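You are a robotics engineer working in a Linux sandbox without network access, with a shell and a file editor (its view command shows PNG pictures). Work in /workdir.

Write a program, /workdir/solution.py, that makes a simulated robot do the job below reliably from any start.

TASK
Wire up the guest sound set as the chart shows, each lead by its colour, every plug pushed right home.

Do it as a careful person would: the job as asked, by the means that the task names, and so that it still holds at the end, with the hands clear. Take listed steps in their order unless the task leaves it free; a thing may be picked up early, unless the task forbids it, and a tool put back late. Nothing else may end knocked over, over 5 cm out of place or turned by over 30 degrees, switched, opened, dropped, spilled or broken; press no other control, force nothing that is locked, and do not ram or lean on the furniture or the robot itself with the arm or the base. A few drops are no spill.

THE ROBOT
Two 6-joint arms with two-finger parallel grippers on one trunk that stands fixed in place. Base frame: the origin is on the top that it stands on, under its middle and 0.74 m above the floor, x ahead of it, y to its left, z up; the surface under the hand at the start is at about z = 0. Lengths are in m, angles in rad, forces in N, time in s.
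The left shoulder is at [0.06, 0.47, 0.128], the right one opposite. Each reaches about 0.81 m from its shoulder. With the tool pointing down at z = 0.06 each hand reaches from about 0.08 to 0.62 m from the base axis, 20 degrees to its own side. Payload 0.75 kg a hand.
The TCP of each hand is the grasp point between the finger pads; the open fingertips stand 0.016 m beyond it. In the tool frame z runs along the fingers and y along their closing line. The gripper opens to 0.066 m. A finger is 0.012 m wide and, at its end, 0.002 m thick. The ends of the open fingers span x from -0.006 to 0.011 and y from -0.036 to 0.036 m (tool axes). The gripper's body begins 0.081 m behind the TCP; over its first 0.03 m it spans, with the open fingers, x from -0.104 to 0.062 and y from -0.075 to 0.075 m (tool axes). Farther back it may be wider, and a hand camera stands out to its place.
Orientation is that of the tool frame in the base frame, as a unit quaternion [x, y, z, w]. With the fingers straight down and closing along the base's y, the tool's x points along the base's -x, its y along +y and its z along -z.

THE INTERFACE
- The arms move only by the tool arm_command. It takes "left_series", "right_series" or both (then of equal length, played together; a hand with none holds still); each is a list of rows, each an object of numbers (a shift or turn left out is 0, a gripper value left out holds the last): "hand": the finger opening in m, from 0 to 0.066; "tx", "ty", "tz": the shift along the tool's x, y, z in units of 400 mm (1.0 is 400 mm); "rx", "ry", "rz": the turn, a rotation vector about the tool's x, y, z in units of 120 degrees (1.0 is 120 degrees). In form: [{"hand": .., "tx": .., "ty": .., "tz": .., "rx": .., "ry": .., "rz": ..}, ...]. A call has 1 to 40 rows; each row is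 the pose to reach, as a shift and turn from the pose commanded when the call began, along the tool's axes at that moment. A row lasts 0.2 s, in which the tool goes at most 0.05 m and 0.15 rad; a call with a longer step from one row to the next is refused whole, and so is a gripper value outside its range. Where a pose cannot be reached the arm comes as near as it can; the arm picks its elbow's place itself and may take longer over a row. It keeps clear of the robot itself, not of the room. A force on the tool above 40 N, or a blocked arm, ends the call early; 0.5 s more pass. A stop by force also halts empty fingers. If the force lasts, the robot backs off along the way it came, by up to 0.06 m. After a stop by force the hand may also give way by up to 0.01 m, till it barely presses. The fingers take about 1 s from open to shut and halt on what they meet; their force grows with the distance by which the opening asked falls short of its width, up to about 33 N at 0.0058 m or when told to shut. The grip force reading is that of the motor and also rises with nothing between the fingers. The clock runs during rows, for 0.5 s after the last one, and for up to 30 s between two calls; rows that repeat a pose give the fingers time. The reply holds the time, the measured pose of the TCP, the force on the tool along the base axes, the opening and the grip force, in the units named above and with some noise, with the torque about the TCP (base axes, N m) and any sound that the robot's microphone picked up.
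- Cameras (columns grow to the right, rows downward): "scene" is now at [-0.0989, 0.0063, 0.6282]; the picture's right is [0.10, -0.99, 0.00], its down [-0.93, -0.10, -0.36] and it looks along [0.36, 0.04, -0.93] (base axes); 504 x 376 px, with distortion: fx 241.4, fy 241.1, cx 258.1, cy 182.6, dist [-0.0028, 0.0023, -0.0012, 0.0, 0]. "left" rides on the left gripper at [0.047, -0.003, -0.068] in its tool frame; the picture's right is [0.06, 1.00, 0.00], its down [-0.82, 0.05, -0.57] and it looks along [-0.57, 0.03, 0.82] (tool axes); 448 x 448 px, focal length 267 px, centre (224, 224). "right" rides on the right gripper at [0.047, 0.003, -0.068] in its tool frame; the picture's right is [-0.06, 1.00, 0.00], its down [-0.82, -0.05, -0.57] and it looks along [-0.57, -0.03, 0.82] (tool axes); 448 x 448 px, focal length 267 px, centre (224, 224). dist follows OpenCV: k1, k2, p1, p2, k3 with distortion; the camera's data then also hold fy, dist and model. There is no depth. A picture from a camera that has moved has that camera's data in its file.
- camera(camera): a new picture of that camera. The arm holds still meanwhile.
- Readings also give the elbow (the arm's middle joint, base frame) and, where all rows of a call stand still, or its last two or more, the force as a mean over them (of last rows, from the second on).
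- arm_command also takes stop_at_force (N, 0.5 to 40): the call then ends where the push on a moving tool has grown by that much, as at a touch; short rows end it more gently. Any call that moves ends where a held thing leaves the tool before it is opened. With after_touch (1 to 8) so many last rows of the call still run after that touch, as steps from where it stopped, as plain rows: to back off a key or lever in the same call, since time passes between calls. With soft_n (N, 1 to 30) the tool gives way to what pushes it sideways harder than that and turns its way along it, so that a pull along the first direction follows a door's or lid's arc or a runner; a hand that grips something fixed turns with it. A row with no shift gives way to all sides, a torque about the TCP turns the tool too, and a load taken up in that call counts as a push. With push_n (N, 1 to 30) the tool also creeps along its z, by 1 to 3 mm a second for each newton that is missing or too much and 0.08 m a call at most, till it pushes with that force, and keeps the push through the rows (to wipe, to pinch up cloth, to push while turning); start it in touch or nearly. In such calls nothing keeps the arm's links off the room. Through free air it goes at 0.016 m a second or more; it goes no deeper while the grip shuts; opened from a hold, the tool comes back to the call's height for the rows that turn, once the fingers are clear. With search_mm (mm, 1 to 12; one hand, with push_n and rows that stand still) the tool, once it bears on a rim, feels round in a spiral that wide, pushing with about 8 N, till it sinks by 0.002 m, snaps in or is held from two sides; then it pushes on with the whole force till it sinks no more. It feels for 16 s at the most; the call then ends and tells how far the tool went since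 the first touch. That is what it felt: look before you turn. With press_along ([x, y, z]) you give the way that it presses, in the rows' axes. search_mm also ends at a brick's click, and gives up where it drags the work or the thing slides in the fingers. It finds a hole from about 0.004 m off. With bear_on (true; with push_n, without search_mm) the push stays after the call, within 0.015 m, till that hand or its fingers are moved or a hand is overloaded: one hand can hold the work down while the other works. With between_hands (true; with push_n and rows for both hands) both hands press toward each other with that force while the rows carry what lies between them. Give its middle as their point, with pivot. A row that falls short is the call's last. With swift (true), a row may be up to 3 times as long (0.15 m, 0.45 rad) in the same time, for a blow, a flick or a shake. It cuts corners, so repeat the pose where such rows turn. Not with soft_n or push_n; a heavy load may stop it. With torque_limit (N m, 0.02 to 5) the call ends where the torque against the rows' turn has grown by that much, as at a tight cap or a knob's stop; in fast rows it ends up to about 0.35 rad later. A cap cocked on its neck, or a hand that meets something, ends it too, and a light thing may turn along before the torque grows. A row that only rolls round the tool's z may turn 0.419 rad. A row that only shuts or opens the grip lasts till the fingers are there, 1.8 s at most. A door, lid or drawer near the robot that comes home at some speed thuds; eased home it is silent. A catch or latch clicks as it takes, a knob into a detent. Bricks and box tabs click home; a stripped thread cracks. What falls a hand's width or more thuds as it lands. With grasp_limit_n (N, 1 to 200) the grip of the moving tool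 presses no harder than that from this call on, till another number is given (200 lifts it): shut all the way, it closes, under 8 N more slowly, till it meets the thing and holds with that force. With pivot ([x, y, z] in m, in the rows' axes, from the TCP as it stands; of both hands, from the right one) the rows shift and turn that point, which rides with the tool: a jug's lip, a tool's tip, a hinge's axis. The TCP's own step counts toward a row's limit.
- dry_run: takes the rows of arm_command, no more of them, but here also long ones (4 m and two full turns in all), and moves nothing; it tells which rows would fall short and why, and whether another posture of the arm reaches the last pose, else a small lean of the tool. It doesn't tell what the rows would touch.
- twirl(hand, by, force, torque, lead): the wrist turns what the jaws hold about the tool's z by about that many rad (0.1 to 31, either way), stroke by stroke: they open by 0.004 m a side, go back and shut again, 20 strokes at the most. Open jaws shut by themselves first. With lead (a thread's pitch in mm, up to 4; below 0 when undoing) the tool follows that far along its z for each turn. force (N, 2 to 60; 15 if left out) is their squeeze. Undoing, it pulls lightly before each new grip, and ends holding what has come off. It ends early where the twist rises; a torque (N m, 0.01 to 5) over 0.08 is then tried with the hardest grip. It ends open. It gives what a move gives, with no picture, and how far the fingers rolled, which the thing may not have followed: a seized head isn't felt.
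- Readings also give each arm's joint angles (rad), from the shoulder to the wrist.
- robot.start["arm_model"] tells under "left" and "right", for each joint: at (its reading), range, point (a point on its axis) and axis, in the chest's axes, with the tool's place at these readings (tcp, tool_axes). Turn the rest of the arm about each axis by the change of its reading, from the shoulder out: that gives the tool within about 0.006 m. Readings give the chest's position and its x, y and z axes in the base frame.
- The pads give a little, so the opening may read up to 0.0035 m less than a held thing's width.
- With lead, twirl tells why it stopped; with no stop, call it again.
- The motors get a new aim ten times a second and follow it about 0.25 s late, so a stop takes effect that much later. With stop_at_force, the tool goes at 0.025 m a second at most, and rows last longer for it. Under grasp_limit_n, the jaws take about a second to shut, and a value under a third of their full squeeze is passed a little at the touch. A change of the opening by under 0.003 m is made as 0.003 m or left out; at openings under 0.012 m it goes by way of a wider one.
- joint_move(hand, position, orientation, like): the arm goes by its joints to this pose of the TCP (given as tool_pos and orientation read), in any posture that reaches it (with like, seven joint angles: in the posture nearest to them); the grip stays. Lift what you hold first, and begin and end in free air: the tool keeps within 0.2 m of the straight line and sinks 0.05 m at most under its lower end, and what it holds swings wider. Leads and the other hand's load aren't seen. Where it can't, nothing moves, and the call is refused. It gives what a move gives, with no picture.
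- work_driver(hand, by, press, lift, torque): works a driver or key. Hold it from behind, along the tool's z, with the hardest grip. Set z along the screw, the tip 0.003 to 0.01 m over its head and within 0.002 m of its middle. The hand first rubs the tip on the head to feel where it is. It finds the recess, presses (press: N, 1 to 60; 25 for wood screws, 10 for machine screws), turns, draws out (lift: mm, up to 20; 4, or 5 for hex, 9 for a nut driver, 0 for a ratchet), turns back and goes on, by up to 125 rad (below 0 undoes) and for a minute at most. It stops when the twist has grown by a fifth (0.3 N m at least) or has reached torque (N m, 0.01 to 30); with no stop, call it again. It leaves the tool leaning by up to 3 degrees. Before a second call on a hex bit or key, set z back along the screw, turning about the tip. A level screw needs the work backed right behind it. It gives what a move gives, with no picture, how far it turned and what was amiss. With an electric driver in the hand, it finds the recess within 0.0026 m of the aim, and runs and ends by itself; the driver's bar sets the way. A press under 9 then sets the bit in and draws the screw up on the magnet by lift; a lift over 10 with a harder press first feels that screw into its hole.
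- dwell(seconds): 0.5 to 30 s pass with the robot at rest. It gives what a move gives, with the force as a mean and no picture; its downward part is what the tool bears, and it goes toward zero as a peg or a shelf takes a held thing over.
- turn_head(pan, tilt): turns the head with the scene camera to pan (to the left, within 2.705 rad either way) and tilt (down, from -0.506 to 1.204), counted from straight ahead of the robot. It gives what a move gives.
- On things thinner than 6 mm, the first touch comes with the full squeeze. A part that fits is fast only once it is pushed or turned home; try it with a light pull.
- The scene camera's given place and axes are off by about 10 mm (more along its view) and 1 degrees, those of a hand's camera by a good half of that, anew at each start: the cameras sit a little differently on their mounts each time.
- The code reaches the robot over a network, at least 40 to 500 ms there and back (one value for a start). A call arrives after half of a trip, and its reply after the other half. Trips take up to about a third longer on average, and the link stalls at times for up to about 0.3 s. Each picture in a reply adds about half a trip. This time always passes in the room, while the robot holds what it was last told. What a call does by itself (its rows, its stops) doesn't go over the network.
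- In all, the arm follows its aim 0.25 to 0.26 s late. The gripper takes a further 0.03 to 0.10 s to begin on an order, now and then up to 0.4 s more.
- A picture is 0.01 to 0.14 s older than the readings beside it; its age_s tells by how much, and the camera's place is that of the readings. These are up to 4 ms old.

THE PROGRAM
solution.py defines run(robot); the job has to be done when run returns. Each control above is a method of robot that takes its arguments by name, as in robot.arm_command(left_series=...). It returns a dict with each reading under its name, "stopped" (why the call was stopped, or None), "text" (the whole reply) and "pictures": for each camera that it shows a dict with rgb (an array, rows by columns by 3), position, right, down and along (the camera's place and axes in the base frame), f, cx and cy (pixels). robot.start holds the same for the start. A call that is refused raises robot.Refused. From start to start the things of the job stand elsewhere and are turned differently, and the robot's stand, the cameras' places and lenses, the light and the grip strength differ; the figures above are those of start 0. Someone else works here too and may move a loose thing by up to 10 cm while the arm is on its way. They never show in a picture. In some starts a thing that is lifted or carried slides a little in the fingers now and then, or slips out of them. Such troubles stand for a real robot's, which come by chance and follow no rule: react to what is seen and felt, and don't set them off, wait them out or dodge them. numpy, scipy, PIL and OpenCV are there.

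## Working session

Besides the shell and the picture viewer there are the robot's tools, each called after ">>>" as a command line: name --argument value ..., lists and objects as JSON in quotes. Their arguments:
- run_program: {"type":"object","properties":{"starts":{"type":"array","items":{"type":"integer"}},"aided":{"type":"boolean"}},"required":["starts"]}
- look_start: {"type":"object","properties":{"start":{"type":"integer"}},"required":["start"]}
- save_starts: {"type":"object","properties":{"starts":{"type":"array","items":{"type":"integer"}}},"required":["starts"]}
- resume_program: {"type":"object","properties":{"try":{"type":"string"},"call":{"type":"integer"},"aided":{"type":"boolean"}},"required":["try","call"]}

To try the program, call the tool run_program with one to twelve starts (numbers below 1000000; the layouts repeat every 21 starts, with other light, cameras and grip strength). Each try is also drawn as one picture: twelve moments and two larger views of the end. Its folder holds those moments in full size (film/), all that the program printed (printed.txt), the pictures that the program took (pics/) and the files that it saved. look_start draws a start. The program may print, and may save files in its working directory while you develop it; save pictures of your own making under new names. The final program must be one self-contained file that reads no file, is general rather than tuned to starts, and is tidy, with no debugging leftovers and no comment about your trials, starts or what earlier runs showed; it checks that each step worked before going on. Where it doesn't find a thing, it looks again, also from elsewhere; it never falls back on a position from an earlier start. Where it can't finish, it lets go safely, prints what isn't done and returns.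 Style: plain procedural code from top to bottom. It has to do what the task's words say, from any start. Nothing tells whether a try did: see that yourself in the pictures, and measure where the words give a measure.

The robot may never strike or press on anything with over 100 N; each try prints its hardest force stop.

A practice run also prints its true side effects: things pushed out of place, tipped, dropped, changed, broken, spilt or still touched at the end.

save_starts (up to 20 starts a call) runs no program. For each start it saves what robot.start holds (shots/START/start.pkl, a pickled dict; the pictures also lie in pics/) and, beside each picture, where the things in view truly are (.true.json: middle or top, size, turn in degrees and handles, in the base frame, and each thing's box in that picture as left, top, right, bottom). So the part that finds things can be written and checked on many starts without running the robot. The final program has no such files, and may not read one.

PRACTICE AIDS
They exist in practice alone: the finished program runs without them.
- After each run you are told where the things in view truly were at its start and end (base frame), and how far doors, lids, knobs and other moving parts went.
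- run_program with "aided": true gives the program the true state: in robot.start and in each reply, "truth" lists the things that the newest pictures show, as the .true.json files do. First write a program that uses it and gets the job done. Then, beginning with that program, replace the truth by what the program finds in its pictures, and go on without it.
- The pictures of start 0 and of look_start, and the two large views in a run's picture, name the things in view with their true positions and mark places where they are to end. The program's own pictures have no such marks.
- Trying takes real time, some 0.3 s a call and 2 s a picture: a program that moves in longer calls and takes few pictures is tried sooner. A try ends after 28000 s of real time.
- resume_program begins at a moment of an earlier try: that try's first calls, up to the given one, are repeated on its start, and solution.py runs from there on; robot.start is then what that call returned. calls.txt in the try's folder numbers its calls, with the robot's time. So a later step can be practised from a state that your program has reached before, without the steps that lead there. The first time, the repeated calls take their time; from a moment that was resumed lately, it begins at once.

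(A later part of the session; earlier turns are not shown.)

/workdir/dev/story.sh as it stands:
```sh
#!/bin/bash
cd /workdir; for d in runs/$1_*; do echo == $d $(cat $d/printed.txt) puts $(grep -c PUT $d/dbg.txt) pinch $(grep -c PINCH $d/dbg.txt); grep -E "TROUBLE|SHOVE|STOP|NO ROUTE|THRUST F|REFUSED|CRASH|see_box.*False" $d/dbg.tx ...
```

>>> run_program --starts '[5041,5537,5602,5235,5149,5019,5084,5127,5192,5278,5343,5451]'

```text
start 5041: the program ran to its end; ended at 575 s after 452 calls; force stops 0; side effects: none; picture: runs/036_start5041/film.png
truly, at the start (base frame, m): yellow lead middle [0.225, 0.295, 0.003]; yellow plug middle [0.145, 0.176, 0.006], turned 155.0 degrees; yellow plug middle [0.183, 0.158, 0.006], turned 155.0 degrees; red lead middle [0.288, 0.298, 0.035]; red plug middle [0.233, 0.164, 0.007], turned 171.0 degrees; red plug middle [0.275, 0.158, 0.007], turned 171.0 degrees; blue lead middle [0.17, -0.26, 0.003]; blue plug middle [0.238, -0.124, 0.007], turned -35.0 degrees; blue plug middle [0.273, -0.148, 0.007], turned -35.0 degrees; purple lead middle [0.084, -0.223, 0.003]; purple plug middle [0.103, -0.083, 0.006], turned -16.0 degrees; purple plug middle [0.143, -0.094, 0.006], turned -16.0 degrees; mic preamp middle [0.367, 0.203, 0.037], turned -95.0 degrees; headphone amp middle [0.368, -0.179, 0.037], turned -91.0 degrees; jingle player middle [0.343, 0.333, 0.032], turned -84.0 degrees; audio interface middle [0.38, 0.01, 0.039], turned -90.0 degrees
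truly, at the end (base frame, m): yellow lead middle [0.189, 0.215, 0.014]; yellow plug middle [0.318, 0.095, 0.03], turned -90.0 degrees; yellow plug middle [0.318, 0.333, 0.03], turned -90.0 degrees; red lead middle [0.216, 0.187, 0.018]; red plug middle [0.326, 0.04, 0.03], turned -90.0 degrees; red plug middle [0.326, 0.202, 0.03], turned -90.0 degrees; blue lead middle [0.181, -0.103, 0.014]; blue plug middle [0.326, -0.02, 0.03], turned -90.0 degrees; blue plug middle [0.326, -0.18, 0.03], turned -90.0 degrees; purple lead middle [0.19, -0.196, 0.012]; purple plug middle [0.315, -0.075, 0.03], turned -90.0 degrees; purple plug middle [0.316, -0.315, 0.03], turned -90.0 degrees; field recorder middle [0.381, -0.315, 0.031], turned -90.0 degrees; jingle player middle [0.381, 0.333, 0.032], turned -90.0 degrees; mic preamp middle [0.381, 0.202, 0.037], turned -90.0 degrees; headphone amp middle [0.381, -0.18, 0.037], turned -90.0 degrees

start 5537: the program ran to its end; ended at 922 s after 556 calls; force stops 0; side effects: none; picture: runs/036_start5537/film.png
truly, at the start (base frame, m): yellow lead middle [0.159, 0.226, 0.003]; yellow plug middle [0.14, 0.083, 0.006], turned -179.0 degrees; yellow plug middle [0.182, 0.084, 0.006], turned -179.0 degrees; red lead middle [0.253, 0.255, 0.003]; red plug middle [0.22, 0.107, 0.007], turned 175.0 degrees; red plug middle [0.261, 0.103, 0.007], turned 175.0 degrees; blue lead middle [0.181, -0.188, 0.004]; blue plug middle [0.214, -0.041, 0.007], turned -15.0 degrees; blue plug middle [0.253, -0.054, 0.007], turned -21.0 degrees; purple lead middle [0.124, -0.131, 0.004]; purple plug middle [0.078, 0.002, 0.006], turned 11.0 degrees; purple plug middle [0.12, 0.01, 0.006], turned 7.0 degrees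; mic preamp middle [0.333, 0.211, 0.037], turned -79.0 degrees; headphone amp middle [0.344, -0.188, 0.037], turned -83.0 degrees; audio interface middle [0.354, 0.014, 0.039], turned -85.0 degrees; wiring chart middle [0.542, 0.006, 0.139], turned -89.0 degrees
truly, at the end (base frame, m): yellow lead middle [0.19, 0.223, 0.012]; yellow plug middle [0.318, 0.1, 0.03], turned -90.0 degrees; yellow plug middle [0.318, 0.343, 0.03], turned -90.0 degrees; red lead middle [0.181, 0.127, 0.013]; red plug middle [0.326, 0.045, 0.03], turned -90.0 degrees; red plug middle [0.325, 0.214, 0.03], turned -90.0 degrees; blue lead middle [0.233, -0.171, 0.014]; blue plug middle [0.326, -0.015, 0.03], turned -89.0 degrees; blue plug middle [0.326, -0.187, 0.03], turned -90.0 degrees; purple lead middle [0.215, -0.192, 0.018]; purple plug middle [0.315, -0.07, 0.03], turned -90.0 degrees; purple plug middle [0.315, -0.322, 0.03], turned -91.0 degrees; jingle player middle [0.381, 0.343, 0.032], turned -90.0 degrees; field recorder middle [0.381, -0.323, 0.031], turned -90.0 degrees; mic preamp middle [0.381, 0.214, 0.037], turned -90.0 degrees; headphone amp middle [0.381, -0.187, 0.037], turned -90.0 degrees

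start 5602: the program ran to its end; ended at 1187 s after 785 calls; force stops 0; side effects: none; picture: runs/036_start5602/film.png
truly, at the start (base frame, m): yellow lead middle [0.124, 0.243, 0.003]; yellow plug middle [0.127, 0.099, 0.006], turned -170.0 degrees; yellow plug middle [0.168, 0.106, 0.006], turned -170.0 degrees; red lead middle [0.228, 0.233, 0.003]; red plug middle [0.214, 0.082, 0.007], turned -177.0 degrees; red plug middle [0.256, 0.084, 0.007], turned -177.0 degrees; blue lead middle [0.2, -0.196, 0.004]; blue plug middle [0.167, -0.042, 0.007], turned 7.0 degrees; blue plug middle [0.21, -0.051, 0.007], turned 5.0 degrees; purple lead middle [0.253, -0.315, 0.003]; purple plug middle [0.237, -0.177, 0.006], turned -8.0 degrees; purple plug middle [0.278, -0.175, 0.006], turned 0.0 degrees; headphone amp middle [0.37, -0.18, 0.037], turned -86.0 degrees; mic preamp middle [0.38, 0.205, 0.037], turned -90.0 degrees; audio interface middle [0.343, 0.01, 0.039], turned -86.0 degrees; wiring chart middle [0.544, 0.037, 0.139], turned -89.0 degrees
truly, at the end (base frame, m): yellow lead middle [0.191, 0.218, 0.012]; yellow plug middle [0.318, 0.094, 0.03], turned -90.0 degrees; yellow plug middle [0.318, 0.341, 0.03], turned -90.0 degrees; red lead middle [0.181, 0.122, 0.013]; red plug middle [0.326, 0.039, 0.03], turned -90.0 degrees; red plug middle [0.324, 0.205, 0.03], turned -90.0 degrees; blue lead middle [0.164, -0.126, 0.039]; blue plug middle [0.326, -0.021, 0.03], turned -90.0 degrees; blue plug middle [0.232, -0.177, 0.03], turned -88.0 degrees; purple lead middle [0.205, -0.202, 0.027]; purple plug middle [0.316, -0.076, 0.03], turned -90.0 degrees; purple plug middle [0.315, -0.328, 0.03], turned -90.0 degrees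; field recorder middle [0.381, -0.328, 0.031], turned -90.0 degrees; jingle player middle [0.381, 0.341, 0.032], turned -90.0 degrees; mic preamp middle [0.381, 0.205, 0.037], turned -90.0 degrees; headphone amp middle [0.287, -0.175, 0.037], turned -87.0 degrees

start 5235: the program ran to its end; ended at 849 s after 613 calls; force stops 0; side effects: none; picture: runs/036_start5235/film.png
truly, at the start (base frame, m): yellow lead middle [0.228, 0.192, 0.003]; yellow plug middle [0.199, 0.064, 0.006], turned 154.0 degrees; yellow plug middle [0.236, 0.046, 0.006], turned 154.0 degrees; red lead middle [0.256, 0.33, 0.003]; red plug middle [0.253, 0.182, 0.007], turned 178.0 degrees; red plug middle [0.295, 0.181, 0.007], turned 178.0 degrees; blue lead middle [0.232, -0.186, 0.003]; blue plug middle [0.217, -0.035, 0.007], turned -2.0 degrees; blue plug middle [0.259, -0.037, 0.007], turned -2.0 degrees; purple lead middle [0.144, -0.119, 0.003]; purple plug middle [0.108, 0.018, 0.006], turned 6.0 degrees; purple plug middle [0.15, 0.022, 0.006], turned 6.0 degrees; headphone amp middle [0.341, -0.078, 0.037], turned -88.0 degrees; audio interface middle [0.38, 0.11, 0.039], turned -90.0 degrees; mic preamp middle [0.355, 0.309, 0.037], turned -81.0 degrees; field recorder middle [0.361, -0.2, 0.031], turned -91.0 degrees
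truly, at the end (base frame, m): yellow lead middle [0.192, 0.302, 0.014]; yellow plug middle [0.318, 0.195, 0.03], turned -90.0 degrees; yellow plug middle [0.318, 0.435, 0.03], turned -90.0 degrees; red lead middle [0.182, 0.22, 0.012]; red plug middle [0.326, 0.14, 0.03], turned -90.0 degrees; red plug middle [0.326, 0.311, 0.03], turned -90.0 degrees; blue lead middle [0.181, 0.002, 0.015]; blue plug middle [0.326, 0.08, 0.03], turned -90.0 degrees; blue plug middle [0.326, -0.076, 0.03], turned -90.0 degrees; purple lead middle [0.188, -0.088, 0.013]; purple plug middle [0.315, 0.025, 0.03], turned -90.0 degrees; purple plug middle [0.315, -0.199, 0.03], turned -91.0 degrees; jingle player middle [0.381, 0.435, 0.032], turned -90.0 degrees; mic preamp middle [0.381, 0.311, 0.037], turned -90.0 degrees; field recorder middle [0.381, -0.199, 0.031], turned -90.0 degrees; audio interface middle [0.381, 0.11, 0.039], turned -90.0 degrees

start 5149: the program ran to its end; ended at 714 s after 480 calls; force stops 0; side effects: none; picture: runs/036_start5149/film.png
truly, at the start (base frame, m): yellow lead middle [0.099, 0.192, 0.003]; yellow plug middle [0.097, 0.048, 0.006], turned -172.0 degrees; yellow plug middle [0.139, 0.054, 0.006], turned -172.0 degrees; red lead middle [0.219, 0.257, 0.003]; red plug middle [0.219, 0.106, 0.007], turned -172.0 degrees; red plug middle [0.26, 0.112, 0.007], turned -172.0 degrees; blue lead middle [0.297, -0.187, 0.041]; blue plug middle [0.254, -0.061, 0.007], turned -5.0 degrees; blue plug middle [0.297, -0.064, 0.007], turned -5.0 degrees; purple lead middle [0.211, -0.165, 0.003]; purple plug middle [0.131, -0.049, 0.006], turned 26.0 degrees; purple plug middle [0.169, -0.03, 0.006], turned 26.0 degrees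; mic preamp middle [0.37, 0.199, 0.037], turned -90.0 degrees; headphone amp middle [0.34, -0.186, 0.037], turned -99.0 degrees; audio interface middle [0.38, 0.01, 0.039], turned -90.0 degrees; wiring chart middle [0.536, -0.045, 0.139], turned -91.0 degrees
truly, at the end (base frame, m): yellow lead middle [0.19, 0.209, 0.013]; yellow plug middle [0.318, 0.095, 0.03], turned -90.0 degrees; yellow plug middle [0.318, 0.336, 0.03], turned -90.0 degrees; red lead middle [0.19, 0.14, 0.014]; red plug middle [0.326, 0.04, 0.03], turned -90.0 degrees; red plug middle [0.325, 0.198, 0.03], turned -90.0 degrees; blue lead middle [0.201, -0.144, 0.024]; blue plug middle [0.326, -0.02, 0.03], turned -90.0 degrees; blue plug middle [0.326, -0.188, 0.03], turned -90.0 degrees; purple lead middle [0.193, -0.206, 0.013]; purple plug middle [0.315, -0.075, 0.03], turned -90.0 degrees; purple plug middle [0.315, -0.334, 0.03], turned -90.0 degrees; field recorder middle [0.381, -0.334, 0.031], turned -90.0 degrees; jingle player middle [0.381, 0.336, 0.032], turned -90.0 degrees; headphone amp middle [0.381, -0.188, 0.037], turned -90.0 degrees; mic preamp middle [0.38, 0.198, 0.037], turned -90.0 degrees

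start 5019: the program ran to its end; ended at 627 s after 481 calls; force stops 0; side effects: none; picture: runs/036_start5019/film.png
truly, at the start (base frame, m): yellow lead middle [0.189, 0.186, 0.003]; yellow plug middle [0.116, 0.069, 0.006], turned 144.0 degrees; yellow plug middle [0.149, 0.044, 0.006], turned 144.0 degrees; red lead middle [0.261, 0.361, 0.003]; red plug middle [0.237, 0.211, 0.007], turned 179.0 degrees; red plug middle [0.279, 0.21, 0.007], turned 179.0 degrees; blue lead middle [0.237, -0.149, 0.003]; blue plug middle [0.227, 0.002, 0.007], turned -4.0 degrees; blue plug middle [0.269, -0.001, 0.007], turned -4.0 degrees; purple lead middle [0.085, -0.179, 0.003]; purple plug middle [0.132, -0.046, 0.006], turned -28.0 degrees; purple plug middle [0.169, -0.066, 0.006], turned -28.0 degrees; mic preamp middle [0.358, 0.292, 0.037], turned -83.0 degrees; field recorder middle [0.366, -0.235, 0.031], turned -98.0 degrees; jingle player middle [0.366, 0.423, 0.032], turned -87.0 degrees; audio interface middle [0.359, 0.101, 0.039], turned -92.0 degrees
truly, at the end (base frame, m): yellow lead middle [0.19, 0.297, 0.014]; yellow plug middle [0.318, 0.184, 0.03], turned -90.0 degrees; yellow plug middle [0.318, 0.423, 0.03], turned -90.0 degrees; red lead middle [0.182, 0.215, 0.012]; red plug middle [0.326, 0.129, 0.03], turned -90.0 degrees; red plug middle [0.325, 0.294, 0.03], turned -90.0 degrees; blue lead middle [0.181, -0.01, 0.013]; blue plug middle [0.326, 0.069, 0.03], turned -90.0 degrees; blue plug middle [0.326, -0.091, 0.03], turned -90.0 degrees; purple lead middle [0.192, -0.113, 0.013]; purple plug middle [0.315, 0.014, 0.03], turned -90.0 degrees; purple plug middle [0.315, -0.239, 0.03], turned -90.0 degrees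; jingle player middle [0.381, 0.423, 0.032], turned -90.0 degrees; mic preamp middle [0.381, 0.294, 0.037], turned -90.0 degrees; field recorder middle [0.381, -0.239, 0.031], turned -90.0 degrees; audio interface middle [0.381, 0.099, 0.039], turned -90.0 degrees

start 5084: the program ran to its end; ended at 626 s after 500 calls; force stops 0; side effects: none; picture: runs/036_start5084/film.png
truly, at the start (base frame, m): yellow lead middle [0.225, 0.239, 0.003]; yellow plug middle [0.256, 0.098, 0.006], turned -159.0 degrees; yellow plug middle [0.295, 0.113, 0.006], turned -159.0 degrees; red lead middle [0.349, 0.284, 0.003]; red plug middle [0.361, 0.135, 0.007], turned -173.0 degrees; red plug middle [0.403, 0.14, 0.007], turned -173.0 degrees; blue lead middle [0.319, -0.12, 0.003]; blue plug middle [0.331, 0.032, 0.007], turned -13.0 degrees; blue plug middle [0.372, 0.022, 0.007], turned -12.0 degrees; purple lead middle [0.237, -0.194, 0.003]; purple plug middle [0.232, -0.052, 0.006], turned -6.0 degrees; purple plug middle [0.273, -0.057, 0.006], turned -6.0 degrees; mic preamp middle [0.448, 0.25, 0.037], turned -99.0 degrees; jingle player middle [0.446, 0.384, 0.032], turned -98.0 degrees; headphone amp middle [0.469, -0.127, 0.037], turned -81.0 degrees; audio interface middle [0.48, 0.06, 0.039], turned -90.0 degrees
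truly, at the end (base frame, m): yellow lead middle [0.289, 0.264, 0.012]; yellow plug middle [0.418, 0.145, 0.03], turned -90.0 degrees; yellow plug middle [0.418, 0.381, 0.03], turned -90.0 degrees; red lead middle [0.281, 0.16, 0.013]; red plug middle [0.426, 0.09, 0.03], turned -90.0 degrees; red plug middle [0.426, 0.246, 0.03], turned -90.0 degrees; blue lead middle [0.281, -0.047, 0.013]; blue plug middle [0.426, 0.03, 0.03], turned -90.0 degrees; blue plug middle [0.426, -0.123, 0.03], turned -90.0 degrees; purple lead middle [0.289, -0.144, 0.013]; purple plug middle [0.415, -0.025, 0.03], turned -90.0 degrees; purple plug middle [0.415, -0.26, 0.03], turned -90.0 degrees; jingle player middle [0.481, 0.381, 0.032], turned -90.0 degrees; field recorder middle [0.481, -0.26, 0.031], turned -90.0 degrees; mic preamp middle [0.481, 0.246, 0.037], turned -90.0 degrees; headphone amp middle [0.481, -0.123, 0.037], turned -90.0 degrees

start 5127: the program ran to its end; ended at 719 s after 437 calls; force stops 0; side effects: none; picture: runs/036_start5127/film.png
truly, at the start (base frame, m): yellow lead middle [0.091, 0.227, 0.003]; yellow plug middle [0.088, 0.083, 0.006], turned -173.0 degrees; yellow plug middle [0.13, 0.089, 0.006], turned -173.0 degrees; red lead middle [0.233, 0.299, 0.003]; red plug middle [0.223, 0.147, 0.007], turned -176.0 degrees; red plug middle [0.265, 0.15, 0.007], turned -176.0 degrees; blue lead middle [0.189, -0.112, 0.003]; blue plug middle [0.175, 0.03, 0.007], turned -13.0 degrees; blue plug middle [0.22, 0.043, 0.007], turned -4.0 degrees; purple lead middle [0.077, -0.186, 0.003]; purple plug middle [0.133, -0.051, 0.006], turned -28.0 degrees; purple plug middle [0.178, -0.092, 0.006], turned -31.0 degrees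; mic preamp middle [0.356, 0.259, 0.037], turned -85.0 degrees; audio interface middle [0.38, 0.06, 0.039], turned -90.0 degrees; headphone amp middle [0.372, -0.141, 0.037], turned -99.0 degrees; jingle player middle [0.374, 0.395, 0.032], turned -88.0 degrees
truly, at the end (base frame, m): yellow lead middle [0.191, 0.264, 0.012]; yellow plug middle [0.318, 0.145, 0.03], turned -90.0 degrees; yellow plug middle [0.318, 0.394, 0.03], turned -90.0 degrees; red lead middle [0.191, 0.195, 0.014]; red plug middle [0.326, 0.09, 0.03], turned -90.0 degrees; red plug middle [0.325, 0.259, 0.03], turned -90.0 degrees; blue lead middle [0.182, -0.057, 0.013]; blue plug middle [0.326, 0.03, 0.03], turned -90.0 degrees; blue plug middle [0.326, -0.145, 0.03], turned -90.0 degrees; purple lead middle [0.19, -0.146, 0.013]; purple plug middle [0.315, -0.025, 0.03], turned -90.0 degrees; purple plug middle [0.315, -0.265, 0.03], turned -91.0 degrees; jingle player middle [0.381, 0.395, 0.032], turned -90.0 degrees; field recorder middle [0.381, -0.265, 0.031], turned -90.0 degrees; mic preamp middle [0.38, 0.259, 0.037], turned -90.0 degrees; headphone amp middle [0.381, -0.145, 0.037], turned -90.0 degrees

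start 5192: the program ran to its end; ended at 969 s after 648 calls; force stops 0; side effects: none; picture: runs/036_start5192/film.png
truly, at the start (base frame, m): yellow lead middle [0.256, 0.185, 0.003]; yellow plug middle [0.226, 0.042, 0.006], turned 177.0 degrees; yellow plug middle [0.268, 0.042, 0.006], turned 177.0 degrees; red lead middle [0.29, 0.29, 0.004]; red plug middle [0.265, 0.141, 0.007], turned 176.0 degrees; red plug middle [0.307, 0.139, 0.007], turned 177.0 degrees; blue lead middle [0.312, -0.188, 0.003]; blue plug middle [0.254, -0.049, 0.007], turned 16.0 degrees; blue plug middle [0.294, -0.036, 0.007], turned 17.0 degrees; purple lead middle [0.188, -0.185, 0.003]; purple plug middle [0.149, -0.049, 0.006], turned 7.0 degrees; purple plug middle [0.191, -0.044, 0.006], turned 8.0 degrees; mic preamp middle [0.43, 0.205, 0.037], turned -90.0 degrees; audio interface middle [0.401, 0.015, 0.039], turned -80.0 degrees; headphone amp middle [0.425, -0.185, 0.037], turned -93.0 degrees; jingle player middle [0.404, 0.335, 0.032], turned -90.0 degrees
truly, at the end (base frame, m): yellow lead middle [0.24, 0.217, 0.013]; yellow plug middle [0.368, 0.105, 0.03], turned -90.0 degrees; yellow plug middle [0.368, 0.335, 0.03], turned -90.0 degrees; red lead middle [0.248, 0.177, 0.014]; red plug middle [0.376, 0.05, 0.03], turned -90.0 degrees; red plug middle [0.375, 0.205, 0.03], turned -90.0 degrees; blue lead middle [0.242, -0.118, 0.014]; blue plug middle [0.376, -0.01, 0.03], turned -90.0 degrees; blue plug middle [0.376, -0.186, 0.03], turned -90.0 degrees; purple lead middle [0.241, -0.185, 0.012]; purple plug middle [0.365, -0.065, 0.03], turned -90.0 degrees; purple plug middle [0.365, -0.319, 0.03], turned -91.0 degrees;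 jingle player middle [0.431, 0.335, 0.032], turned -90.0 degrees; field recorder middle [0.431, -0.319, 0.031], turned -90.0 degrees; mic preamp middle [0.431, 0.205, 0.037], turned -90.0 degrees; headphone amp middle [0.431, -0.186, 0.037], turned -90.0 degrees

start 5278: the program ran to its end; ended at 632 s after 459 calls; force stops 0; side effects: none; picture: runs/036_start5278/film.png
truly, at the start (base frame, m): yellow lead middle [0.142, 0.188, 0.003]; yellow plug middle [0.189, 0.052, 0.006], turned -152.0 degrees; yellow plug middle [0.226, 0.071, 0.006], turned -152.0 degrees; red lead middle [0.345, 0.276, 0.003]; red plug middle [0.325, 0.126, 0.007], turned -180.0 degrees; red plug middle [0.367, 0.126, 0.007], turned -180.0 degrees; blue lead middle [0.314, -0.194, 0.003]; blue plug middle [0.352, -0.047, 0.007], turned -22.0 degrees; blue plug middle [0.391, -0.063, 0.007], turned -22.0 degrees; purple lead middle [0.192, -0.251, 0.003]; purple plug middle [0.232, -0.115, 0.006], turned -25.0 degrees; purple plug middle [0.27, -0.133, 0.006], turned -25.0 degrees; headphone amp middle [0.467, -0.172, 0.037], turned -90.0 degrees; audio interface middle [0.48, 0.01, 0.039], turned -90.0 degrees; mic preamp middle [0.464, 0.209, 0.037], turned -84.0 degrees; field recorder middle [0.458, -0.311, 0.031], turned -106.0 degrees
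truly, at the end (base frame, m): yellow lead middle [0.292, 0.224, 0.014]; yellow plug middle [0.418, 0.095, 0.03], turned -90.0 degrees; yellow plug middle [0.418, 0.353, 0.03], turned -90.0 degrees; red lead middle [0.282, 0.126, 0.012]; red plug middle [0.426, 0.04, 0.03], turned -90.0 degrees; red plug middle [0.425, 0.209, 0.03], turned -90.0 degrees; blue lead middle [0.281, -0.096, 0.013]; blue plug middle [0.426, -0.02, 0.03], turned -90.0 degrees; blue plug middle [0.426, -0.173, 0.03], turned -90.0 degrees; purple lead middle [0.29, -0.198, 0.013]; purple plug middle [0.415, -0.076, 0.03], turned -90.0 degrees; purple plug middle [0.415, -0.321, 0.03], turned -93.0 degrees; jingle player middle [0.481, 0.353, 0.032], turned -90.0 degrees; field recorder middle [0.481, -0.322, 0.031], turned -90.0 degrees; mic preamp middle [0.48, 0.209, 0.037], turned -90.0 degrees; headphone amp middle [0.481, -0.173, 0.037], turned -90.0 degrees

start 5343: the program ran to its end; ended at 608 s after 464 calls; force stops 0; side effects: none; picture: runs/036_start5343/film.png
truly, at the start (base frame, m): yellow lead middle [0.205, 0.333, 0.003]; yellow plug middle [0.177, 0.191, 0.006], turned 178.0 degrees; yellow plug middle [0.219, 0.19, 0.006], turned 175.0 degrees; red lead middle [0.249, 0.237, 0.004]; red plug middle [0.275, 0.088, 0.007], turned -163.0 degrees; red plug middle [0.314, 0.101, 0.007], turned -157.0 degrees; blue lead middle [0.29, -0.211, 0.003]; blue plug middle [0.291, -0.059, 0.007], turned -8.0 degrees; blue plug middle [0.333, -0.065, 0.007], turned -8.0 degrees; purple lead middle [0.124, -0.144, 0.003]; purple plug middle [0.139, -0.003, 0.006], turned -15.0 degrees; purple plug middle [0.179, -0.014, 0.006], turned -15.0 degrees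; mic preamp middle [0.386, 0.25, 0.037], turned -97.0 degrees; audio interface middle [0.418, 0.06, 0.039], turned -90.0 degrees; headphone amp middle [0.428, -0.134, 0.037], turned -92.0 degrees; jingle player middle [0.4, 0.392, 0.032], turned -67.0 degrees
truly, at the end (base frame, m): yellow lead middle [0.245, 0.268, 0.014]; yellow plug middle [0.368, 0.145, 0.03], turned -90.0 degrees; yellow plug middle [0.368, 0.407, 0.03], turned -89.0 degrees; red lead middle [0.251, 0.22, 0.012]; red plug middle [0.376, 0.09, 0.03], turned -90.0 degrees; red plug middle [0.376, 0.247, 0.03], turned -90.0 degrees; blue lead middle [0.232, -0.056, 0.012]; blue plug middle [0.376, 0.029, 0.03], turned -90.0 degrees; blue plug middle [0.376, -0.135, 0.03], turned -90.0 degrees; purple lead middle [0.242, -0.154, 0.013]; purple plug middle [0.365, -0.026, 0.03], turned -90.0 degrees; purple plug middle [0.365, -0.281, 0.03], turned -90.0 degrees; jingle player middle [0.431, 0.407, 0.032], turned -90.0 degrees; field recorder middle [0.431, -0.28, 0.031], turned -90.0 degrees; mic preamp middle [0.431, 0.247, 0.037], turned -90.0 degrees; headphone amp middle [0.431, -0.135, 0.037], turned -90.0 degrees

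start 5451: the program ran to its end; ended at 663 s after 464 calls; force stops 0; side effects: none; picture: runs/036_start5451/film.png
truly, at the start (base frame, m): yellow lead middle [0.129, 0.25, 0.003]; yellow plug middle [0.134, 0.106, 0.006], turned -170.0 degrees; yellow plug middle [0.175, 0.113, 0.006], turned -170.0 degrees; red lead middle [0.231, 0.188, 0.003]; red plug middle [0.248, 0.038, 0.007], turned -166.0 degrees; red plug middle [0.288, 0.048, 0.007], turned -165.0 degrees; blue lead middle [0.218, -0.299, 0.003]; blue plug middle [0.23, -0.148, 0.007], turned -13.0 degrees; blue plug middle [0.272, -0.157, 0.007], turned -13.0 degrees; purple lead middle [0.107, -0.198, 0.003]; purple plug middle [0.096, -0.057, 0.006], turned -4.0 degrees; purple plug middle [0.138, -0.061, 0.006], turned -4.0 degrees; headphone amp middle [0.359, -0.178, 0.037], turned -99.0 degrees; mic preamp middle [0.322, 0.21, 0.037], turned -88.0 degrees; audio interface middle [0.379, 0.015, 0.039], turned -90.0 degrees; wiring chart middle [0.546, -0.016, 0.139], turned -90.0 degrees
truly, at the end (base frame, m): yellow lead middle [0.189, 0.219, 0.012]; yellow plug middle [0.318, 0.1, 0.03], turned -90.0 degrees; yellow plug middle [0.318, 0.335, 0.03], turned -90.0 degrees; red lead middle [0.181, 0.127, 0.013]; red plug middle [0.326, 0.044, 0.03], turned -90.0 degrees; red plug middle [0.326, 0.209, 0.03], turned -90.0 degrees; blue lead middle [0.191, -0.12, 0.014]; blue plug middle [0.326, -0.016, 0.03], turned -90.0 degrees; blue plug middle [0.325, -0.18, 0.03], turned -90.0 degrees; purple lead middle [0.192, -0.19, 0.013]; purple plug middle [0.316, -0.071, 0.03], turned -90.0 degrees; purple plug middle [0.315, -0.324, 0.03], turned -91.0 degrees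; jingle player middle [0.381, 0.335, 0.032], turned -90.0 degrees; field recorder middle [0.381, -0.324, 0.031], turned -90.0 degrees; mic preamp middle [0.381, 0.209, 0.037], turned -90.0 degrees; headphone amp middle [0.381, -0.18, 0.037], turned -90.0 degrees
```

```bash
cd /workdir && dev/story.sh 036; echo; grep -v "hand on something" runs/036_start5602/dbg.txt | cut -c1-170 | tail -n 150
```

```text
== runs/036_start5019 puts 0 pinch 0
[172]   THRUST False
[173] see_box mic preamp False ((5, 10), (6, 6), (0, 0)) 0.7 [329.3 294.3  -0.2]
[346]   THRUST False
[358]   THRUST False
== runs/036_start5041 puts 0 pinch 0
== runs/036_start5084 puts 1 pinch 0
[307] see_box field recorder False ((46, 57), (3, 3), (0, 0)) 1.4 [ 430.1 -266.7   -1.1]
[351]   THRUST False
[362]   THRUST False
[373]   THRUST False
[378] SHOVE
== runs/036_start5127 puts 0 pinch 0
== runs/036_start5149 puts 1 pinch 0
[443] SHOVE
[459]   THRUST False
== runs/036_start5192 puts 1 pinch 0
[236] TROUBLE in grab no loose yellow plug lies where one was seen
[261] TROUBLE in grab no loose yellow plug lies where one was seen
[286] TROUBLE in grab no loose yellow plug lies where one was seen
[486] TROUBLE in grab no loose yellow plug lies where one was seen
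[511] TROUBLE in grab no loose yellow plug lies where one was seen
[534] TROUBLE in grab no loose yellow plug lies where one was seen
== runs/036_start5235 puts 3 pinch 1
[89] NO ROUTE
[89] NO ROUTE
[129]   THRUST False
[130] see_box jingle player False ((30, 33), (0, 3), (0, 0)) 1.7 [330.1 425.9  -1.7]
[134] SHOVE
[151] NO ROUTE
[151] NO ROUTE
[197] see_box audio interface False ((37, 70), (26, 50), (8, 28)) 0.9 [322.7 213.4  -1.7]
[199] see_box audio interface False ((47, 84), (60, 91), (9, 40)) 0.7 [322.7 213.4  -1.7]
[386]   THRUST False
[387] see_box headphone amp False ((4, 11), (1, 7), (0, 0)) 0.6 [324.1 -73.1   1.7]
[389] TROUBLE in steer the blue plug has slid in the fingers
[407] TROUBLE in close_on the fingers missed the blue plug
== runs/036_start5278 puts 0 pinch 0
[299] see_box field recorder False ((46, 63), (0, 3), (0, 0)) 1.7 [ 428.1 -308.    -1.3]
== runs/036_start5343 puts 0 pinch 0
[171] SHOVE
[188]   THRUST False
== runs/036_start5451 puts 0 pinch 0
[421]   THRUST False
[422] see_box audio interface False ((14, 18), (3, 3), (0, 0)) 1.1 [325.8  16.6   0.8]
== runs/036_start5537 puts 3 pinch 2
[460] TROUBLE in close_on the fingers missed the purple plug
[514]   THRUST False
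[515] see_box audio interface False ((15, 18), (3, 3), (0, 0)) 0.9 [324.6  15.8   0.4]
== runs/036_start5602 puts 10 pinch 3
[445] TROUBLE in grab no loose purple plug lies where one was seen
[456] TROUBLE in grab no loose purple plug lies where one was seen
[467] TROUBLE in grab no loose purple plug lies where one was seen
[483] see_box headphone amp False ((33, 71), (4, 14), (0, 0)) 2.2 [ 324.6 -181.3    0.6]
[496] TROUBLE in grab no loose purple plug lies where one was seen
[548] TROUBLE in grab no loose purple plug lies where one was seen
[558] TROUBLE in grab no loose purple plug lies where one was seen
[574] see_box headphone amp False ((22, 61), (3, 14), (0, 0)) 4.2 [ 286.4 -184.    -0.7]
[576] see_box headphone amp False ((28, 64), (0, 14), (0, 0)) 2.0 [ 286.4 -184.    -0.7]
[659] TROUBLE in grab no loose purple plug lies where one was seen
[670] TROUBLE in grab no loose purple plug lies where one was seen
[692] TROUBLE in grab no loose purple plug lies where one was seen
[708] see_box headphone amp False ((19, 71), (0, 14), (0, 0)) 2.2 [ 274.8 -124.   -44.3]
[710] see_box headphone amp False ((21, 71), (0, 14), (0, 0)) 0.5 [ 274.8 -124.   -44.3]

[607]   lying [182.6 -43.7  13.1] h34 p-1 (31, 43)
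[607]   grasp MOVE st -54 gap 20 tilt 15 lean 0 floor 0.3 turn 0 cords 1020
[609]   lying [182.2 -43.5  12.6] h35 p-1 (43, 59)
[612]   settled [-1.1  0.  -0.8] [-1.9 -4.3  0.2]
[613]   closed st -53.8 dep 4.8 tilt 15.5 yaw -0.0 roll 0.0 gap 4.5
[614]   HELD st -53.8 dep 4.8 tilt 15.5 yaw -0.0 roll 0.0 gap 4.2 False
[618] PUT DOWN [127.9  -2.4  11.1]
[620]  find [('0.85', '[175.5 -24.1   5.6] h30 p0'), ('0.60', '[124.  -57.1   5.6] h-150 p0')]
[623]  find [('0.60', '[165.6 -20.9   5.6] h45 p0')]
[625]  find [('1.04', '[180.  -27.1   5.6] h30 p0')]
[625]   lying [179.4 -28.3   4.2] h29 p-1 (44, 62)
[625] SEEK purple audio interface [179.4 -28.3   4.2] h29 p-1
[625]   grasp firm st -19 gap 32 tilt 15 lean 0 floor 0.3 turn 0 cords 0
[627]   lying [177.1 -27.6   7.4] h28 p-2 (55, 62)
[627]   grasp MOVE st -38 gap 12 tilt 15 lean 6 floor 0.3 turn 0 cords 995
[629]   lying [178.2 -27.    6. ] h28 p-2 (44, 49)
[632]   settled [-0.  -0.6 -0.1] [-1.   1.4  2.9]
[633]   closed st -37.3 dep 3.2 tilt 17.4 yaw -0.0 roll 0.0 gap 7.6
[634]   HELD st -37.3 dep 3.2 tilt 17.4 yaw -0.0 roll 0.0 gap 7.3 False
[638] PUT DOWN [ 128.1 -176.8    8.5]
[640]  find [('0.58', '[ 109.1 -135.1    5.6] h105 p0')]
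[643]  find [('1.05', '[ 116.5 -138.     5.6] h83 p0')]
[643]   lying [ 115.7 -138.5    6.9] h83 p-3 (52, 64)
[643] SEEK purple audio interface [ 115.7 -138.5    6.9] h83 p-3
[643]   grasp firm st -19 gap 32 tilt 15 lean 0 floor 0.3 turn 0 cords 0
[646]   lying [ 115.2 -139.6    6.6] h83 p-12 (49, 60)
[646]   grasp MOVE st -38 gap 20 tilt 15 lean 0 floor 0.3 turn 0 cords 815
[648]   lying [ 115.7 -140.2    6.4] h83 p-12 (47, 57)
[649]   settled [ 0.7 -0.1 -0.6] [ 0.8 -0.2  3.2]
[650]   closed st -36.4 dep 5.0 tilt 19.9 yaw -0.0 roll 0.0 gap 7.3
[651]   HELD st -36.4 dep 5.0 tilt 19.9 yaw -0.0 roll 0.0 gap 7.3 False
[655] PUT DOWN [118. -93.  10.]
[657]  find [('0.90', '[129.6 -96.6   5.6] h45 p0')]
[657]   lying [128.1 -95.8   4.3] h51 p-6 (51, 63)
[657] SEEK purple audio interface [128.1 -95.8   4.3] h51 p-6
[657]   grasp firm st -19 gap 32 tilt 15 lean 0 floor 0.3 turn 0 cords 0
[659]   lying None (22, 61)
[659] TROUBLE in grab no loose purple plug lies where one was seen
[659] RECOVER no loose purple plug lies where one was seen
[661] CONNECT purple audio interface
[663] see_box audio interface True ((52, 62), (35, 35), (16, 16)) 0.3 [323.7   8.5   0.3]
[663] INSPECT purple audio interface False out 4.5 (0, 62) [] []
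[666] see_box field recorder True ((62, 65), (3, 3), (0, 0)) 0.7 [ 326.  -328.6    0.6]
[668]  find [('0.94', '[129.6 -96.2   5.6] h45 p0')]
[668]   lying [127.6 -96.2   4.5] h50 p-5 (51, 63)
[668] SEEK purple audio interface [127.6 -96.2   4.5] h50 p-5
[668]   grasp firm st -19 gap 32 tilt 15 lean 0 floor 0.3 turn 0 cords 0
[670]   lying None (23, 61)
[670] TROUBLE in grab no loose purple plug lies where one was seen
[670] RECOVER no loose purple plug lies where one was seen
[672] CONNECT purple audio interface
[674] see_box audio interface True ((58, 65), (35, 35), (16, 16)) 0.2 [323.8   8.6   0.3]
[674] INSPECT purple audio interface False out 4.5 (0, 62) [] []
[677] see_box field recorder True ((63, 65), (3, 3), (0, 0)) 0.3 [ 326.1 -328.6    0.6]
[679]  find [('0.86', '[131.1 -96.7   5.6] h45 p0')]
[679]   lying [128.6 -96.4   3.8] h51 p-6 (50, 62)
[679] SEEK purple audio interface [128.6 -96.4   3.8] h51 p-6
[679]   grasp firm st -19 gap 32 tilt 15 lean 0 floor 0.3 turn 0 cords 0
[681]   lying [127.5 -97.1   5.9] h56 p-13 (39, 59)
[681]   grasp MOVE st -38 gap 20 tilt 15 lean 0 floor 0.3 turn 0 cords 1000
[683]   lying [127.2 -98.    6.7] h56 p-15 (36, 55)
[685]   settled [ 0.9 -0.3 -0.7] [-0.5  0.7  2.2]
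[686]   closed st -36.0 dep 5.1 tilt 20.0 yaw 0.0 roll 0.0 gap 17.1
[688]   HELD PINCH let go False
[690]  find [('0.90', '[131.1 -97.    5.6] h45 p0')]
[690]   lying [128.3 -96.9   3.8] h51 p-5 (50, 63)
[690] SEEK purple audio interface [128.3 -96.9   3.8] h51 p-5
[690]   grasp firm st -19 gap 32 tilt 15 lean 0 floor 0.3 turn 0 cords 0
[692]   lying None (38, 59)
[692] TROUBLE in grab no loose purple plug lies where one was seen
[692] RECOVER no loose purple plug lies where one was seen
[694] CONNECT yellow jingle player
[697] see_box jingle player True ((65, 65), (2, 18), (0, 0)) 0.4 [323.1 341.    0.1]
[697] INSPECT yellow jingle player True out -0.6 (66, 66) [] []
[697] CONNECT red mic preamp
[699] see_box mic preamp True ((58, 70), (16, 16), (0, 0)) 1.1 [324.4 204.5  -0.2]
[699] INSPECT red mic preamp True out 0.5 (63, 63) [] []
[699] CONNECT red audio interface
[701] see_box audio interface True ((52, 62), (38, 38), (5, 5)) 0.7 [323.8   8.7   0.3]
[701] INSPECT red audio interface True out -0.2 (65, 65) [] []
[701] CONNECT yellow audio interface
[703] see_box audio interface True ((54, 62), (32, 32), (0, 0)) 0.7 [323.8   8.7   0.3]
[703] INSPECT yellow audio interface True out -0.1 (66, 66) [] []
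[703] CONNECT purple field recorder
[706] see_box field recorder True ((56, 59), (3, 3), (0, 0)) 0.3 [ 326.  -328.5    0.6]
[706] INSPECT purple field recorder True out 0.2 (62, 62) [] []
[706] CONNECT blue headphone amp
[708] see_box headphone amp False ((19, 71), (0, 14), (0, 0)) 2.2 [ 274.8 -124.   -44.3]
[710] see_box headphone amp False ((21, 71), (0, 14), (0, 0)) 0.5 [ 274.8 -124.   -44.3]
[715] see_box headphone amp True ((70, 71), (14, 14), (0, 0)) 0.7 [ 238.2 -163.7   -6.8]
[715] INSPECT blue headphone amp True out 0.2 (64, 64) [] []
[715] CONNECT blue audio interface
[717] see_box audio interface True ((43, 54), (32, 32), (5, 5)) 0.4 [323.8   8.8   0.3]
[717] INSPECT blue audio interface True out -0.2 (66, 66) [] []
[717] CONNECT purple audio interface
[719] see_box audio interface True ((53, 62), (35, 35), (16, 16)) 0.8 [323.8   8.8   0.3]
[719] INSPECT purple audio interface False out 4.5 (0, 62) [] []
[722] see_box field recorder True ((65, 65), (3, 3), (0, 0)) 0.4 [ 326.1 -328.5    0.6]
[724]  find [('0.85', '[128.1 -94.7   5.6] h52 p0')]
[724]   lying [127.2 -96.9   3.9] h51 p-6 (43, 56)
[724] SEEK purple audio interface [127.2 -96.9   3.9] h51 p-6
[724]   grasp firm st -19 gap 32 tilt 15 lean 0 floor 0.3 turn 0 cords 0
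[726]   lying [127.2 -98.4   5.9] h57 p-13 (39, 59)
[726]   grasp MOVE st -46 gap 20 tilt 15 lean 0 floor 0.3 turn 0 cords 870
[728]   lying [126.9 -97.6   6.9] h57 p-13 (39, 59)
[729]   settled [ 0.1 -0.4  0.8] [0.  0.2 2.4]
[730]   closed st -44.8 dep 3.7 tilt 20.3 yaw 0.0 roll 0.0 gap 5.6
[731]   HELD st -44.8 dep 3.7 tilt 20.3 yaw 0.0 roll 0.0 gap 5.6 False
[735] PUT DOWN [ 155.9 -236.9    7.3]
[737]  find [('1.09', '[ 140.4 -210.6    5.6] h23 p0'), ('0.59', '[  88.  -241.8    5.6] h-150 p0')]
[737]   lying [ 137.3 -209.8    2.8] h24 p4 (41, 48)
[737] SEEK purple audio interface [ 137.3 -209.8    2.8] h24 p4
[737]   grasp firm st -19 gap 32 tilt 15 lean 0 floor 0.3 turn 0 cords 0
[739]   lying [ 139.2 -207.1    6.2] h25 p1 (61, 61)
[739]   grasp MOVE st -19 gap 32 tilt 3 lean 0 floor 6.0 turn 0 cords 1149
[741]   lying [ 138.5 -207.7    7.2] h25 p-0 (47, 47)
[742]   settled [-0.3  0.1 -0.2] [-0.9  1.   2.3]
[743]   closed st -19.3 dep -0.4 tilt 3.1 yaw -0.0 roll 0.0 gap 17.4
[744]   HELD st -19.3 dep -0.4 tilt 3.1 yaw -0.0 roll 0.0 gap 17.4 False
[748] PUT DOWN [ 165.1 -255.     6.4]
[750]  find [('1.27', '[ 156.6 -224.3    5.6] h45 p0'), ('0.58', '[ 120.5 -273.4    5.6] h-120 p0')]
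[750]   lying [ 156.1 -223.9    1.5] h46 p-3 (62, 62)
[750] SEEK purple audio interface [ 156.1 -223.9    1.5] h46 p-3
[750]   grasp firm st -19 gap 32 tilt 15 lean 0 floor 0.3 turn 0 cords 0
[752]   lying [ 156.9 -222.9    7.2] h45 p1 (60, 61)
[752]   grasp firm st -15 gap 32 tilt 15 lean 0 floor 0.3 turn 0 cords 831
[754]   lying [ 152.6 -221.6    7.7] h48 p0 (61, 61)
[757]   settled [ 0.7 -0.3 -1.6] [0.4 0.9 2.9]
[758]   closed st -13.8 dep 5.6 tilt 14.5 yaw 0.0 roll 0.0 gap 16.8
[760]   HELD st -13.7 dep 4.9 tilt 16.9 yaw -0.4 roll 0.1 gap 16.8 True
[762]   watch tip [-25.8   0.5  -1.2] [0.2 0.1 0.3] st -13.7 dep 5.0 tilt 16.9 yaw -0.1 roll -0.1 gap 16.8 (35, 35) ((11, 15), (28, 28), (16, 16)) F [-0.1  0.4  2.6]
[764]   watch tip [-14.6  -0.1  -0.3] [0.1 0.7 0.5] st -13.5 dep 5.2 tilt 17.4 yaw -0.1 roll -0.4 gap 16.8 (35, 35) ((9, 13), (21, 21), (16, 16)) F [-3.  -5.9 -0.3]
[766]   watch tip [-7.5  0.  -0.5] [0.  0.  0.2] st -13.5 dep 5.2 tilt 17.5 yaw 0.0 roll -0.4 gap 16.8 (36, 36) ((11, 15), (17, 17), (10, 10)) F [-2.2 -5.5  0.1]
[768]   watch tip [-5.1 -0.8 -0.6] [-0.   0.   0.1] st -13.5 dep 5.2 tilt 17.3 yaw -0.1 roll -0.2 gap 16.8 (35, 35) ((11, 15), (15, 15), (9, 9)) F [-2.1 -3.9  0.5]
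[769]     push 0 tip [-2.4  1.1  1.4] pad [1.  1.4] rot [ 0.3 -0.   0.1] F [-3.2 -5.1 -0.3]
[770]     push 0 tip [0.9 1.2 1. ] pad [1.1 1.1] rot [0.3 0.  0.2] F [-3.5 -5.5  0.1]
[771]     push 0 tip [0.6 1.5 0.3] pad [1.3 0.4] rot [0.  0.2 0.4] F [-5.5 -6.7  1.2]
[772]     push 3 tip [2.6 0.5 1.2] pad [0.3 1.2] rot [-0.2 -0.1  0.5] F [-5.5 -3.5 -0.6]
[773]     push 4 tip [2.2 0.4 0.2] pad [0.2 0.2] rot [-0.3  0.1  0.6] F [-9.8 -7.5 -0.4]
[774]     push 7 tip [ 4.4 -0.   0.4] pad [-0.2  0.3] rot [-0.4 -0.2  0.4] F [-12.3  -8.2  -2.5]
[775]     push 8 tip [4.6 0.8 0.9] pad [0.4 0.8] rot [-0.5 -0.2  1. ] F [-14.6  -8.    1.4]
[776]     push 11 tip [ 4.5  0.7 -0. ] pad [ 0.2 -0.1] rot [-0.6 -0.1  1. ] F [-16.2  -6.1   1. ]
[777]     push 14 tip [5.3 0.3 0. ] pad [-0.1 -0.1] rot [-0.5 -0.1  0.9] F [-18.6  -5.8   0.4]
[778] HEARD snap
[778]     push 16 tip [ 9.9 -0.1  0.6] pad [-0.5  0.3] rot [-0.5 -0.5  0.8] F [-21.4  -8.4  -0.7]
[779]     back [-1.4 -0.5  1. ] [-2. -2.  2. -2. -2.  0.]
[779]   relaxed [-1.4 -0.5  1. ] [-2. -2.  2. -2. -2.  0.] [311.6 -75.8  42.2]
[779]   THRUST True
[783] see_box audio interface True ((51, 58), (13, 13), (0, 0)) 1.1 [323.9   8.8   0.3]
[783] INSPECT purple audio interface True out -0.2 (62, 62) [] []
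```

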